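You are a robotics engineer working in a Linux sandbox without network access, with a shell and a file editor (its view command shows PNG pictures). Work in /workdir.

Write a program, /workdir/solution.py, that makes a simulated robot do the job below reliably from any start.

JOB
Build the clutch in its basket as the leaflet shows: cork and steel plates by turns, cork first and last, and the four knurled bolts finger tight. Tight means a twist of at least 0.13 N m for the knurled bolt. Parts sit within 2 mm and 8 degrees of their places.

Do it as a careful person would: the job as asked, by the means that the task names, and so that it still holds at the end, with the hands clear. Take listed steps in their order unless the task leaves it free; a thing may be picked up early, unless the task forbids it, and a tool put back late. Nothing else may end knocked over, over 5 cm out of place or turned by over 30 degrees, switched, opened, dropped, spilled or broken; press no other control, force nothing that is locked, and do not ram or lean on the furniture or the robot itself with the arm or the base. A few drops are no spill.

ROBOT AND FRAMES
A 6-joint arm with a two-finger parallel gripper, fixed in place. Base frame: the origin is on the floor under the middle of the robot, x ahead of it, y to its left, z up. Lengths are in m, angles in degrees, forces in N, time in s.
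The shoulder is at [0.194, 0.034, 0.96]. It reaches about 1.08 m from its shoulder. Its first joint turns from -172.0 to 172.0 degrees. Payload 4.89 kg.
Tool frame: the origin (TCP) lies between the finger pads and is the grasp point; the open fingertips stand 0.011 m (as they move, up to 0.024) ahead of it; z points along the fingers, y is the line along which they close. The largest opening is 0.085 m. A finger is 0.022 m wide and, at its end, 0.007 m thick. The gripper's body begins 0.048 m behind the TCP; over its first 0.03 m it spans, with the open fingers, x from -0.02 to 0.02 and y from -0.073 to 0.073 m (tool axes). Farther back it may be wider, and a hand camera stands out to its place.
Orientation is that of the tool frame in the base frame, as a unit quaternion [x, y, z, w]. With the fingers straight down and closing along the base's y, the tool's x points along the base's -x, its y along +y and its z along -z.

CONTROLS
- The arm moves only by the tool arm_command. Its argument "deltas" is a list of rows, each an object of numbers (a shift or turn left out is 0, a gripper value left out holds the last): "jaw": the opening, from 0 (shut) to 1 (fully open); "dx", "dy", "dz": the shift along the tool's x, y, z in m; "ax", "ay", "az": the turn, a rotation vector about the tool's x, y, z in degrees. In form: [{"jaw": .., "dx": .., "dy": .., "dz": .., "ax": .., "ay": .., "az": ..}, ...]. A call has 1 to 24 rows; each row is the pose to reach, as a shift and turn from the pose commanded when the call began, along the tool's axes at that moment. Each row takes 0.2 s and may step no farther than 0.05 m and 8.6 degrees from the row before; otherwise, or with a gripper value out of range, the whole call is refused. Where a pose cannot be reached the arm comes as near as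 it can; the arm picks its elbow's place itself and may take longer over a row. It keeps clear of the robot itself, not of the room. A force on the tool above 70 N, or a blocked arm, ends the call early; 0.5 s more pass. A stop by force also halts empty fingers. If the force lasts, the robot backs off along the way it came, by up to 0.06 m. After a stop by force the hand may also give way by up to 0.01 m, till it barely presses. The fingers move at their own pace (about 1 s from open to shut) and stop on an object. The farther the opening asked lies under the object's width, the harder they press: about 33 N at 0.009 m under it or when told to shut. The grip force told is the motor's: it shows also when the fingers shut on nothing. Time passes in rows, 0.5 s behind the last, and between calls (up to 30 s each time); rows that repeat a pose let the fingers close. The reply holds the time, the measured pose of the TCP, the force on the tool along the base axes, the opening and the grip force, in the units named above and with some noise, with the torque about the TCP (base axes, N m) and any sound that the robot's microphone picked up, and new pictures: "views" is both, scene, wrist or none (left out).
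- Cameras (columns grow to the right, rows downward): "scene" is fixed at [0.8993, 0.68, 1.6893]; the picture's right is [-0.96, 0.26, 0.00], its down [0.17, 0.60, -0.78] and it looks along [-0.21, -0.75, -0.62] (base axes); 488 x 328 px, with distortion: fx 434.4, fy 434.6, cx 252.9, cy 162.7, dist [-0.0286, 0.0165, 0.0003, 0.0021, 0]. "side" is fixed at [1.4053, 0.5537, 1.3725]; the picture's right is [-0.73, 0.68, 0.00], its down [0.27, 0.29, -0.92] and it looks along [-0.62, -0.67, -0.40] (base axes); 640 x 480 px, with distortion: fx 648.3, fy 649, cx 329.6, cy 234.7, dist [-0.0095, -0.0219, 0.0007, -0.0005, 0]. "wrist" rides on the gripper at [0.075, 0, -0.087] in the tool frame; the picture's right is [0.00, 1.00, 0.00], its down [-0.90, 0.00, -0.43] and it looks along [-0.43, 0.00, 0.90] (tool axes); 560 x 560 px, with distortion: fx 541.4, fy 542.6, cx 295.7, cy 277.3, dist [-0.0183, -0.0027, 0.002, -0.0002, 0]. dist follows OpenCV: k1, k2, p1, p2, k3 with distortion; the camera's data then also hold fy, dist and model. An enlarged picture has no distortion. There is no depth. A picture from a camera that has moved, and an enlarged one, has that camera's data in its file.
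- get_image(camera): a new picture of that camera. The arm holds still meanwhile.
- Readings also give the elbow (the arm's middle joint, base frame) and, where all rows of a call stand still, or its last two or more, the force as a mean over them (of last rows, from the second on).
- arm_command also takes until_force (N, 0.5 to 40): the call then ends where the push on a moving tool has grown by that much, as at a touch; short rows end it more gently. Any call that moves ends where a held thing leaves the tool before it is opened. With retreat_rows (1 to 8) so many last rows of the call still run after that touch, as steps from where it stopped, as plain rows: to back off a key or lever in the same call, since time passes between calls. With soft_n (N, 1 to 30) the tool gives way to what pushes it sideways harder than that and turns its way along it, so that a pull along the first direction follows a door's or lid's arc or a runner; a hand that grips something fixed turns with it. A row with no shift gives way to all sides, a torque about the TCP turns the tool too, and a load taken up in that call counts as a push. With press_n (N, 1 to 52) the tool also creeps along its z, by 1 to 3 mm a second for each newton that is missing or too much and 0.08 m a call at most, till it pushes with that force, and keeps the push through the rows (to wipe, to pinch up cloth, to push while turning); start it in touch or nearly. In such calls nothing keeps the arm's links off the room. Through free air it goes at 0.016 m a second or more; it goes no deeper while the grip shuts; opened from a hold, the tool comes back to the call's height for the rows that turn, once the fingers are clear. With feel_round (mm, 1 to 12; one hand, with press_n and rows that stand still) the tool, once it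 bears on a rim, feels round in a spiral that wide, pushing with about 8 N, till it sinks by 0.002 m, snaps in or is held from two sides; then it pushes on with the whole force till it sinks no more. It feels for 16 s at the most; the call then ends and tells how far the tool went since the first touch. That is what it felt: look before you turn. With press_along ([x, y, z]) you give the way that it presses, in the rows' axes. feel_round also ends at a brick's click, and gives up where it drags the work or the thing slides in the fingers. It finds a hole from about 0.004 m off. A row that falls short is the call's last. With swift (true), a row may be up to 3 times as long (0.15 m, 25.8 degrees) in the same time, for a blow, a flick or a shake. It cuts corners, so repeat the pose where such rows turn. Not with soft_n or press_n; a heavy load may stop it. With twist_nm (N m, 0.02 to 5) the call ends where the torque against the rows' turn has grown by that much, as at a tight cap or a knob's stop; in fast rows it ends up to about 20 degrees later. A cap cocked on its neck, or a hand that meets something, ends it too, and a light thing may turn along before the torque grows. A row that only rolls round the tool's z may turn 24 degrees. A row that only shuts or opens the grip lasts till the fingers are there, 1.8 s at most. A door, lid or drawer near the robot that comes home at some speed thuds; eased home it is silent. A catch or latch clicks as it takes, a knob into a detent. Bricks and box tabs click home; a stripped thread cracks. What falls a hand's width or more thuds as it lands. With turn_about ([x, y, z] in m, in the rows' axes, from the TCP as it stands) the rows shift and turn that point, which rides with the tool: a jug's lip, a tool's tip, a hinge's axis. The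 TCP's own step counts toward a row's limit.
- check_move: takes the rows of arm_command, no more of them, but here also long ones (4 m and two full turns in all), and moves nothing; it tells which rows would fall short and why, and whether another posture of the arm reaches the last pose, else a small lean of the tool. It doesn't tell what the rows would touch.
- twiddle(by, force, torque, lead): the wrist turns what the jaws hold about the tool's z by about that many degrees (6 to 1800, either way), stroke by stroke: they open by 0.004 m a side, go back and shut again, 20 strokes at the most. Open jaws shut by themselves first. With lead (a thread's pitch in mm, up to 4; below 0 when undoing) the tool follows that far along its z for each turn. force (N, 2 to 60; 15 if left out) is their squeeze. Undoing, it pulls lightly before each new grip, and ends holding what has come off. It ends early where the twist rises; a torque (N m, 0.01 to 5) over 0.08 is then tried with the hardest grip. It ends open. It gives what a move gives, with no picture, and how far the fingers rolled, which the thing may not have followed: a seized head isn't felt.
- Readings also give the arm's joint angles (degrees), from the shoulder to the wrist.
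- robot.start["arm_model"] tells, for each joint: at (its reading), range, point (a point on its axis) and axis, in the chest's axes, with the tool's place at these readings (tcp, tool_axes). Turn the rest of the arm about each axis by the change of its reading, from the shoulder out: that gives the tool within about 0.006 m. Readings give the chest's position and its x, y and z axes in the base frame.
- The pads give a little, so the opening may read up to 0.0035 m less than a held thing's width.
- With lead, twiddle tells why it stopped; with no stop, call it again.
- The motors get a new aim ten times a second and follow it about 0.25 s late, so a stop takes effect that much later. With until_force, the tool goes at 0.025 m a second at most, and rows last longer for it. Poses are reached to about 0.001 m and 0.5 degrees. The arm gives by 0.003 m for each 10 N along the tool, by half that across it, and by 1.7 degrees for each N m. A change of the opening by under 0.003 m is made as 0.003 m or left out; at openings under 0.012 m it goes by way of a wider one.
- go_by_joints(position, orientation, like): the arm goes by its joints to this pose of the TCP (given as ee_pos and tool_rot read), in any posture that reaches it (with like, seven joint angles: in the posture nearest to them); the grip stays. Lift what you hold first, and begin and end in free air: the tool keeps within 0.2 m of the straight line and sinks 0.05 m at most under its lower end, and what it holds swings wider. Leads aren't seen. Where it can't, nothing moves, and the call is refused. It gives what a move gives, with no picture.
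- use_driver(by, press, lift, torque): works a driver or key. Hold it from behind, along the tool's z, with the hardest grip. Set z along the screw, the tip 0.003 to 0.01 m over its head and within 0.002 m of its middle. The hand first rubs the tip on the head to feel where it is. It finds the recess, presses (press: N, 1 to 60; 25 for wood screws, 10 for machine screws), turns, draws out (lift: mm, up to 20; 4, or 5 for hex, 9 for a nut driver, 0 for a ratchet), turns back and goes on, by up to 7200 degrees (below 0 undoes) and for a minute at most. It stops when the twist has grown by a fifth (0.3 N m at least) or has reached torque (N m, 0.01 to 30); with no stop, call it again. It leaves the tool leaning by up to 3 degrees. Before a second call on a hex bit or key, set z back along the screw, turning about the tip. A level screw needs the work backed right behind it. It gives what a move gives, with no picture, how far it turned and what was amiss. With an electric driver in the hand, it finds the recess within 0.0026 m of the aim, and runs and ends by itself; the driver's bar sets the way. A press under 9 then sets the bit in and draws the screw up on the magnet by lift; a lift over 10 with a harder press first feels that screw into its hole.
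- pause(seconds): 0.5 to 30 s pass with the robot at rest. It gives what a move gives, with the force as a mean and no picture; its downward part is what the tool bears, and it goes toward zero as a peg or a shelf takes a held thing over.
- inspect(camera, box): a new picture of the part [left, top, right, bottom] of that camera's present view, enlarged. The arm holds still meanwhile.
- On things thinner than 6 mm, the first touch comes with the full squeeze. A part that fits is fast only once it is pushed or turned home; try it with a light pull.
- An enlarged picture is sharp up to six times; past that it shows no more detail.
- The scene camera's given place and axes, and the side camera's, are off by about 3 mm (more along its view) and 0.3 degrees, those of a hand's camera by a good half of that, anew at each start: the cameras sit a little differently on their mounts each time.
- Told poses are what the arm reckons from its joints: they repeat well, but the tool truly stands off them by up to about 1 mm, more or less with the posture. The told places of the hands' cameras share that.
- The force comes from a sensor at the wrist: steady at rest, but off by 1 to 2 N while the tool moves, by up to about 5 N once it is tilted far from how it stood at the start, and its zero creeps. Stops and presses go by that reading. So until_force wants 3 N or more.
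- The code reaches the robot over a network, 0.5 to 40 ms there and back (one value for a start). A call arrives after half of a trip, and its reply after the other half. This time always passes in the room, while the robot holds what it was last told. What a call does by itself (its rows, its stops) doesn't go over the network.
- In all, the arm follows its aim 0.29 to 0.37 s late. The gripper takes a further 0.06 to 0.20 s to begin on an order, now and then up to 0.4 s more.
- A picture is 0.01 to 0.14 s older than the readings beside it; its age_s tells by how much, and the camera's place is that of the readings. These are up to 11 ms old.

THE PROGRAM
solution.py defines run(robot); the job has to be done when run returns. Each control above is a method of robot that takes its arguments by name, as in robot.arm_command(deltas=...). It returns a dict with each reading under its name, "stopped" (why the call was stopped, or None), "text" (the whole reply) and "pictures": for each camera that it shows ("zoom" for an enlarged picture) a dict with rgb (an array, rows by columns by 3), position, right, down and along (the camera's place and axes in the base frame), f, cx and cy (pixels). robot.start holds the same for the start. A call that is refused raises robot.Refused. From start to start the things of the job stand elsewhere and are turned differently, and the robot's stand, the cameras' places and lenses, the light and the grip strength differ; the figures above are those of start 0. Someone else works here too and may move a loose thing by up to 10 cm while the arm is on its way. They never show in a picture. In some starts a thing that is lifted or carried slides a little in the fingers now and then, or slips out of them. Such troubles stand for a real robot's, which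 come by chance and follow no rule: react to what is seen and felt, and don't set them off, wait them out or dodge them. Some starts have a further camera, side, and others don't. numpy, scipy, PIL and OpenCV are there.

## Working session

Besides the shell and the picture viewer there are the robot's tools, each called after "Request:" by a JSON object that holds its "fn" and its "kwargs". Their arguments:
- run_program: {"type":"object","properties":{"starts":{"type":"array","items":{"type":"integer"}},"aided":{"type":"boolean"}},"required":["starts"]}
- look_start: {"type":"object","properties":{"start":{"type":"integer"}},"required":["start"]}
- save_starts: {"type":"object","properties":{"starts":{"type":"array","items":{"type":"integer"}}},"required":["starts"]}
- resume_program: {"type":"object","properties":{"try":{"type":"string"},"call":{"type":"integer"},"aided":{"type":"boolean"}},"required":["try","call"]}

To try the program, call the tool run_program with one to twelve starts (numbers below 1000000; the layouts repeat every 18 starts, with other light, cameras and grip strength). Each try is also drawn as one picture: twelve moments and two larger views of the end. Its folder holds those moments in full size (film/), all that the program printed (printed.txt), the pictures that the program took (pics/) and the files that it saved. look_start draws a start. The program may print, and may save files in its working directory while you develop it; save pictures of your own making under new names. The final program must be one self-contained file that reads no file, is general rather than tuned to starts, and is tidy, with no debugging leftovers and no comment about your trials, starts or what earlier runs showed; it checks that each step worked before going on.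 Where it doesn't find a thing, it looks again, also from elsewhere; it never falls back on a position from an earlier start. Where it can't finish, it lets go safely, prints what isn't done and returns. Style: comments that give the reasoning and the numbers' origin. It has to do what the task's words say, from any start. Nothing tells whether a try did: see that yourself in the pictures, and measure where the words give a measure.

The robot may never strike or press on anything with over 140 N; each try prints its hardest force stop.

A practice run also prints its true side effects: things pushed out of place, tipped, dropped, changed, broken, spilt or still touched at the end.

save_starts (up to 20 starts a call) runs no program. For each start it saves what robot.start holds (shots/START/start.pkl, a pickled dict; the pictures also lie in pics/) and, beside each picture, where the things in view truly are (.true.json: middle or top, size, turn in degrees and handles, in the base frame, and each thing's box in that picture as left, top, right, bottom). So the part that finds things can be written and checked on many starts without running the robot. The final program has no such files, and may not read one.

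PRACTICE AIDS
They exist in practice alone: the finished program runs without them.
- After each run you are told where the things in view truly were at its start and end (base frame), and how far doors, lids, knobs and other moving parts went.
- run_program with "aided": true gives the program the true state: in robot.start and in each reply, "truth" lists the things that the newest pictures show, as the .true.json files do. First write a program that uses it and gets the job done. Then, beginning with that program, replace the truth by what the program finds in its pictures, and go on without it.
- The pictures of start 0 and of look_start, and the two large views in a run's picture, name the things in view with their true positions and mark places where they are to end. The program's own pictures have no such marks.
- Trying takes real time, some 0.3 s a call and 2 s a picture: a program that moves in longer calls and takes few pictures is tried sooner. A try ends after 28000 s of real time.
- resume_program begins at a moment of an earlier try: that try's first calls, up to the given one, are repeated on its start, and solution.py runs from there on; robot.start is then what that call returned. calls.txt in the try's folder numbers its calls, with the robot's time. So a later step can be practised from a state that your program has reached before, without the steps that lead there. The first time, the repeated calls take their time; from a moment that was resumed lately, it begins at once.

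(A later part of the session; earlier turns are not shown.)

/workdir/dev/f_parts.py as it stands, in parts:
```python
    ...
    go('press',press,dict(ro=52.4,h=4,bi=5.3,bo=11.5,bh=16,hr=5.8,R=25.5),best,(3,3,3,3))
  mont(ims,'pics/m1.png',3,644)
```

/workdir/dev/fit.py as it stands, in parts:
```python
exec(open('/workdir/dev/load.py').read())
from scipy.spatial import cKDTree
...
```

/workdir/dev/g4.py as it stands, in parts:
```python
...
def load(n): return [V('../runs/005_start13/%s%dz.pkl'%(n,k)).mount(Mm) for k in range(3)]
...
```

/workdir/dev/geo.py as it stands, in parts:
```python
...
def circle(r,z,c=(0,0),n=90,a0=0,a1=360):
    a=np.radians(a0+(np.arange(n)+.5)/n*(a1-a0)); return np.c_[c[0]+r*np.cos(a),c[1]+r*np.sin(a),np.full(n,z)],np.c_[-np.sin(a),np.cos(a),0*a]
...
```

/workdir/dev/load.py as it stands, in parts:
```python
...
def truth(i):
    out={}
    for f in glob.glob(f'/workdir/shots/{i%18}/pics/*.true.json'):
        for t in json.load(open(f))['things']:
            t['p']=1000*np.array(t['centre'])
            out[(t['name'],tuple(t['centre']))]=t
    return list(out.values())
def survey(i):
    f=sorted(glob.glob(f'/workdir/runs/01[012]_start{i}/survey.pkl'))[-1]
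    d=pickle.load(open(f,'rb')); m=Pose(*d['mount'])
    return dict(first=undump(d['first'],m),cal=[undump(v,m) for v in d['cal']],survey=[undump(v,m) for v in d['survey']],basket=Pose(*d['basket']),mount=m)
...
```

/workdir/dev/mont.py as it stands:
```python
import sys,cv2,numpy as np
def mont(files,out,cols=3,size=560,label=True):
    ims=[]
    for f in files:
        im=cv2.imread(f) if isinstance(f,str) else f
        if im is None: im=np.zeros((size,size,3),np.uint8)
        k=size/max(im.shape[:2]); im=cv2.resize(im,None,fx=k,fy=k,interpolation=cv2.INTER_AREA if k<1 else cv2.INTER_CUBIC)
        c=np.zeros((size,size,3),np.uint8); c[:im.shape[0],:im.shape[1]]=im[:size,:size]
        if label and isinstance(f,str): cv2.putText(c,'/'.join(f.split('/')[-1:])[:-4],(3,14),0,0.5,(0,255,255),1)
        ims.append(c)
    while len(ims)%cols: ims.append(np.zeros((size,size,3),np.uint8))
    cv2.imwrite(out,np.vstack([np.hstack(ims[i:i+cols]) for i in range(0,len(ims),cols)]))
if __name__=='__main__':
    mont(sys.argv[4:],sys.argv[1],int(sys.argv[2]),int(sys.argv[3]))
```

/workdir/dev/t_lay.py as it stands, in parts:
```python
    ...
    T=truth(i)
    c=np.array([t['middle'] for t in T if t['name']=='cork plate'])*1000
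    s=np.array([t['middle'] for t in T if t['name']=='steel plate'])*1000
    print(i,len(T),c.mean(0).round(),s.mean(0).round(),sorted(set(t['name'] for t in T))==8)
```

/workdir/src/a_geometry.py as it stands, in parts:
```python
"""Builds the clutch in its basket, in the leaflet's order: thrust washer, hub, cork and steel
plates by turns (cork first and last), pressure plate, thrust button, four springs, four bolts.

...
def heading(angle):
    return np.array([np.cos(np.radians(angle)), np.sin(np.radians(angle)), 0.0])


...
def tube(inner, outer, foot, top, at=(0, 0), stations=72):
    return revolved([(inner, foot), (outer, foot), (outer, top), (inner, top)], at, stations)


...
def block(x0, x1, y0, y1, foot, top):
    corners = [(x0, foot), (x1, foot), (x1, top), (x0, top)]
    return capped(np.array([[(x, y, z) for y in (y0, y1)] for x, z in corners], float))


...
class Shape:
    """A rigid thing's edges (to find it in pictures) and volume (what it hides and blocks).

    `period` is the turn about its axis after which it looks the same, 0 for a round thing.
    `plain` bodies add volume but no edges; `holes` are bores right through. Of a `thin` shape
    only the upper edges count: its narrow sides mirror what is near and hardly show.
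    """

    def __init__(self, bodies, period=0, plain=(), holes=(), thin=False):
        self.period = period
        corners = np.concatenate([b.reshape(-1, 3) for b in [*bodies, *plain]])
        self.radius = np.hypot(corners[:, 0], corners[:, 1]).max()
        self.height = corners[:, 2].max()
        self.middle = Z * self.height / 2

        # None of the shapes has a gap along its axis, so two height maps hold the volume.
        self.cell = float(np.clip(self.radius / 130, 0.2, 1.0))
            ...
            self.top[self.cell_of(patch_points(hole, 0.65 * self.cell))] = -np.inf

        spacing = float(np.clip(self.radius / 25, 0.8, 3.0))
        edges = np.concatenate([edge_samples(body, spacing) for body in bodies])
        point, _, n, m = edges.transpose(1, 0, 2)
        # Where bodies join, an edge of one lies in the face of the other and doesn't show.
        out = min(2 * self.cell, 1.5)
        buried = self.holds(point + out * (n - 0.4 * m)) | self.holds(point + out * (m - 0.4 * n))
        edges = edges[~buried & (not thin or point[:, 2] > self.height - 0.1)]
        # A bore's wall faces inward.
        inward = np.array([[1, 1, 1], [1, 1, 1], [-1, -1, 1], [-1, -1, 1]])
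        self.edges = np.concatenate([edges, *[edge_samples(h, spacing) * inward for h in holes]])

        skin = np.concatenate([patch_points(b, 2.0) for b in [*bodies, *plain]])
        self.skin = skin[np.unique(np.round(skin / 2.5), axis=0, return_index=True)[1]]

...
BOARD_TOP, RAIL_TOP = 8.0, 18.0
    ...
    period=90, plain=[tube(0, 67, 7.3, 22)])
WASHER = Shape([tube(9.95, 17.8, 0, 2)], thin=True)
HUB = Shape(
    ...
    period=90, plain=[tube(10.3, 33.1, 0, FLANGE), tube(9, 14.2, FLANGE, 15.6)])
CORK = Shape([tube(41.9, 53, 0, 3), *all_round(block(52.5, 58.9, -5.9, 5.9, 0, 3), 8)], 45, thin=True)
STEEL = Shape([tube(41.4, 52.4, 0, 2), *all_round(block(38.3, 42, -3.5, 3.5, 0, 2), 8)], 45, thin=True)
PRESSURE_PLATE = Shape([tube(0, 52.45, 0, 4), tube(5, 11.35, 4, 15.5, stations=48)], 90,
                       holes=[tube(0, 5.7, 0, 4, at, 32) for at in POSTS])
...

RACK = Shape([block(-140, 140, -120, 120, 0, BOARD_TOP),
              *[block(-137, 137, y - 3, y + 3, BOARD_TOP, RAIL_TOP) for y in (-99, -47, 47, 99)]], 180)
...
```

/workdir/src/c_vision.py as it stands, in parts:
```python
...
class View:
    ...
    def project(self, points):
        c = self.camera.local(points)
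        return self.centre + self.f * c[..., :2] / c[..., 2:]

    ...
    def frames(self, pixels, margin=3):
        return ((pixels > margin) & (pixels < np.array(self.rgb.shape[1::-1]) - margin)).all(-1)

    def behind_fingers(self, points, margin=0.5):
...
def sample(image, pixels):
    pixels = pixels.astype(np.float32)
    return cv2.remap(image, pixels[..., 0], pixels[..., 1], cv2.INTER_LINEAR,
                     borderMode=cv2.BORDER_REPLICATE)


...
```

```bash
cd /workdir && python3 - <<'E'
s=open('/workdir/src/a_geometry.py').read()
s=s.replace('''Of a `thin` shape
    only the upper edges count: its narrow sides mirror what is near and hardly show.''','''Edges below
    `shown_from` don't count: the narrow sides of plates and boards lie in shadow or mirror it.''')
s=s.replace("holes=(), thin=False):","holes=(), shown_from=0):").replace("(not thin or point[:, 2] > self.height - 0.1)","(point[:, 2] > shown_from - 0.1)")
s=s.replace("17.8, 0, 2)], thin=True)","17.8, 0, 2)], shown_from=2)")
s=s.replace("0, 3), 8)], 45, thin=True)","0, 3), 8)],\n             period=45, shown_from=3)").replace("0, 2), 8)], 45, thin=True)","0, 2), 8)],\n              period=45, shown_from=2)")
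a=s.index('RACK = Shape')
s=s[:a]+'''

def board(length, width, fittings, period=180):
    plank = block(-length / 2, length / 2, -width / 2, width / 2, 0, BOARD_TOP)
    return Shape([plank, *fittings], period, shown_from=BOARD_TOP)


RACK = board(280, 240, [block(-138, 138, y - 3, y + 3, BOARD_TOP, RAIL_TOP) for y in (-98, -46, 46, 98)])
WASHER_BOARD = board(229, 44, [block(-90.5, -78.5, -20, 20, BOARD_TOP, RAIL_TOP),
                               tube(4.9, 11, BOARD_TOP, 28, (84.5, 0), 24)], period=360)
PEG_BOARD = board(200, 44, [tube(0, 3.8, BOARD_TOP, 18, (x, 0), 24) for x in (-75, -25, 25, 75)])
BOLT_BOARD = board(200, 44, [tube(3.2, 9.1, BOARD_TOP, 27, (x, 0), 24) for x in (-75, -25, 25, 75)])
'''
open('/workdir/src/a_geometry.py','w').write(s)
E
cat > dev/t_col.py <<'E'
exec(open('/workdir/dev/load.py').read())
def lc(rgb):
    s=np.log(cv2.GaussianBlur(rgb.astype(np.float32),(0,0),0.8)+4); return np.stack([s[...,0]-s[...,1],s[...,2]-s[...,1],s[...,1]],-1)
S={}
def add(k,v,C,pts):
    px=v.project(pts); ok=v.frames(px)&~v.behind_fingers(pts,3)
    if ok.any(): S.setdefault(k,[]).append(sample(C,px[ok][None])[0])
ring=lambda r,z,n=40:np.array([r*heading(a)+z*Z for a in np.linspace(0,360,n,endpoint=False)])
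for i in range(18):
    d=survey(i); V=d['survey']+[d['first']]; Cs=[lc(v.rgb) for v in V]; meds=[]
    for C in Cs:
        u,w,l=C.reshape(-1,3).T; m=(-(u+w)/2>0.15)&(abs(u-w)<0.55)&(l>3.6); meds.append(np.median(C.reshape(-1,3)[m],0))
    med=np.median(meds,0); print(i,med.round(2),np.std(meds,0).round(3),[np.median((C:=lc(v.rgb).reshape(-1,3))[(-(C[:,0]+C[:,1])/2>0.15)&(abs(C[:,0]-C[:,1])<.55)&(C[:,2]>3.6)],0).round(2) for v in d['cal'][:1]])
    off=med-[-0.2,-0.25,0]
    for v,C in zip(V,Cs):
        C=(C-off).astype(np.float32)
        for t in truth(i):
            p=t['p']; n=t['name']
            if n=='cork plate': add('cork',v,C,p+ring(47.5,1.5))
            if n=='steel plate' and min(np.linalg.norm(q['p']-p) for q in truth(i) if q['name']=='pressure plate')>115: add('steel',v,C,p+ring(47,1))
            if n=='cork plate': add('wood',v,C,p+ring(12,-11)); add('wood',v,C,p+ring(35,-11))
            if n=='clutch hub': add('hub',v,C,p+ring(46,-20))
            if n=='pressure plate': add('press',v,C,p+ring(40,-4))
            if n=='thrust washer': add('washer',v,C,p+ring(14,1))
            if n=='thrust button': add('button',v,C,p+ring(3,5)); add('button',v,C,p+ring(3,0))
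            if n=='clutch spring': add('spring',v,C,p+ring(5,0)); 
            if n=='knurled bolt': add('bolt',v,C,p+ring(1.5,2))
        b=d['basket']
        add('red',v,C,b(np.array([[x,y,7] for x in (-66,66) for y in (-45,-40,40,45)],float)))
        add('table',v,C,b(np.array([[x,y,0] for x in range(-200,200,20) for y in (-600,600)]+[[x,y,0] for x in range(0,100,5) for y in (-85,85)],float)))
cols=dict(cork=(0,100,255),steel=(255,200,100),wood=(90,150,190),hub=(255,255,255),press=(0,200,200),washer=(255,0,255),button=(160,160,160),spring=(0,255,255),bolt=(255,80,0),red=(0,0,255),table=(0,255,0))
im=np.zeros((900,1800,3),np.uint8); rng=np.random.default_rng(0); L=[]
for k,v in S.items():
    v=np.concatenate(v); print(k,len(v),*[np.percentile(v[:,j],[2,10,50,90,98]).round(2) for j in range(3)])
    L+=[(x,cols[k]) for x in v[rng.choice(len(v),min(len(v),1500))]]
for j in rng.permutation(len(L)):
    (u,w,l),c=L[j]; cv2.circle(im,(int(300+u*500),int(150-w*380)),1,c,-1); cv2.circle(im,(int(1450+l*220),int(150-w*380)),1,c,-1)
for u in np.arange(-.5,1.1,.25): cv2.putText(im,'%.2f'%u,(int(300+u*500)-15,12),0,.4,(255,255,255))
for l in np.arange(-2,1.1,.5): cv2.putText(im,'%.1f'%l,(int(1450+l*220)-15,12),0,.4,(255,255,255))
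for w in np.arange(-1.75,.3,.25): cv2.putText(im,'%.2f'%w,(0,int(150-w*380)+4),0,.4,(255,255,255))
cv2.imwrite('pics/m1.png',im)
E
python3 dev/t_col.py
```

```text
0 [-0.23 -0.27  4.9 ] [0.01  0.007 0.117] [array([-0.23, -0.28,  4.8 ], dtype=float32)]
1 [-0.24 -0.26  4.58] [0.004 0.005 0.069] [array([-0.25, -0.27,  4.53], dtype=float32)]
2 [-0.18 -0.29  4.77] [0.005 0.006 0.078] [array([-0.18, -0.29,  4.82], dtype=float32)]
3 [-0.25 -0.25  4.65] [0.006 0.007 0.057] [array([-0.25, -0.26,  4.65], dtype=float32)]
4 [-0.12 -0.31  4.84] [0.005 0.005 0.053] [array([-0.12, -0.31,  4.94], dtype=float32)]
5 [-0.27 -0.19  4.68] [0.003 0.004 0.049] [array([-0.27, -0.19,  4.66], dtype=float32)]
6 [-0.19 -0.28  4.96] [0.01  0.008 0.092] [array([-0.19, -0.28,  4.94], dtype=float32)]
7 [-0.29 -0.18  4.53] [0.003 0.003 0.029] [array([-0.29, -0.18,  4.43], dtype=float32)]
8 [-0.04 -0.41  4.46] [0.003 0.007 0.029] [array([-0.04, -0.41,  4.45], dtype=float32)]
9 [-0.27 -0.22  4.74] [0.012 0.003 0.112] [array([-0.27, -0.21,  4.66], dtype=float32)]
10 [-0.16 -0.28  4.71] [0.004 0.005 0.062] [array([-0.17, -0.29,  4.55], dtype=float32)]
11 [-0.16 -0.31  4.73] [0.002 0.003 0.054] [array([-0.15, -0.29,  4.89], dtype=float32)]
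12 [-0.15 -0.34  4.79] [0.003 0.004 0.067] [array([-0.16, -0.36,  4.65], dtype=float32)]
13 [-0.22 -0.28  4.78] [0.006 0.007 0.096] [array([-0.22, -0.29,  4.7 ], dtype=float32)]
14 [-0.2  -0.29  4.66] [0.004 0.008 0.074] [array([-0.19, -0.28,  4.59], dtype=float32)]
15 [-0.2  -0.29  4.74] [0.005 0.006 0.064] [array([-0.2 , -0.29,  4.68], dtype=float32)]
16 [-0.18 -0.31  4.55] [0.004 0.005 0.045] [array([-0.19, -0.33,  4.38], dtype=float32)]
17 [-0.25 -0.2   4.82] [0.006 0.005 0.064] [array([-0.25, -0.2 ,  4.73], dtype=float32)]
hub 2098 [-0.05 -0.    0.03  0.05  0.06] [-0.03 -0.02 -0.01  0.02  0.05] [0.21 0.47 0.65 0.8  0.88]
press 2242 [0.17 0.19 0.22 0.26 0.28] [-0.9  -0.85 -0.71 -0.58 -0.52] [-0.12 -0.    0.21  0.44  0.58]
steel 3845 [-0.05 -0.04 -0.02 -0.01  0.01] [0.03 0.04 0.06 0.08 0.1 ] [-0.05  0.11  0.41  0.64  0.77]
button 3411 [0.   0.01 0.03 0.04 0.06] [-0.03 -0.02 -0.    0.01  0.03] [-0.07  0.08  0.38  0.67  0.78]
red 445 [0.04 0.06 0.73 0.88 0.97] [-0.21 -0.17 -0.12 -0.05 -0.04] [-1.24 -0.88 -0.42 -0.03  0.18]
table 3392 [-0.24 -0.22 -0.2  -0.18 -0.17] [-0.3  -0.28 -0.25 -0.24 -0.23] [-0.39 -0.22 -0.03  0.11  0.19]
bolt 880 [-0.17 -0.12  0.    0.07  0.17] [-0.24 -0.18 -0.06 -0.01  0.01] [-1.77 -1.57 -1.3  -0.97 -0.84]
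washer 1778 [0.23 0.24 0.27 0.3  0.31] [-1.12 -1.08 -1.01 -0.9  -0.73] [-0.04  0.05  0.17  0.28  0.34]
cork 7098 [0.19 0.24 0.46 0.53 0.57] [-0.57 -0.54 -0.49 -0.17 -0.12] [-0.52 -0.35 -0.15  0.14  0.3 ]
wood 14669 [0.18 0.2  0.23 0.27 0.31] [-0.5  -0.44 -0.4  -0.35 -0.34] [-0.67 -0.38  0.09  0.31  0.4 ]
spring 5044 [0.14 0.2  0.26 0.37 0.43] [-2.39 -2.13 -1.6  -1.17 -0.99] [-1.16 -0.63  0.05  0.36  0.44]
```

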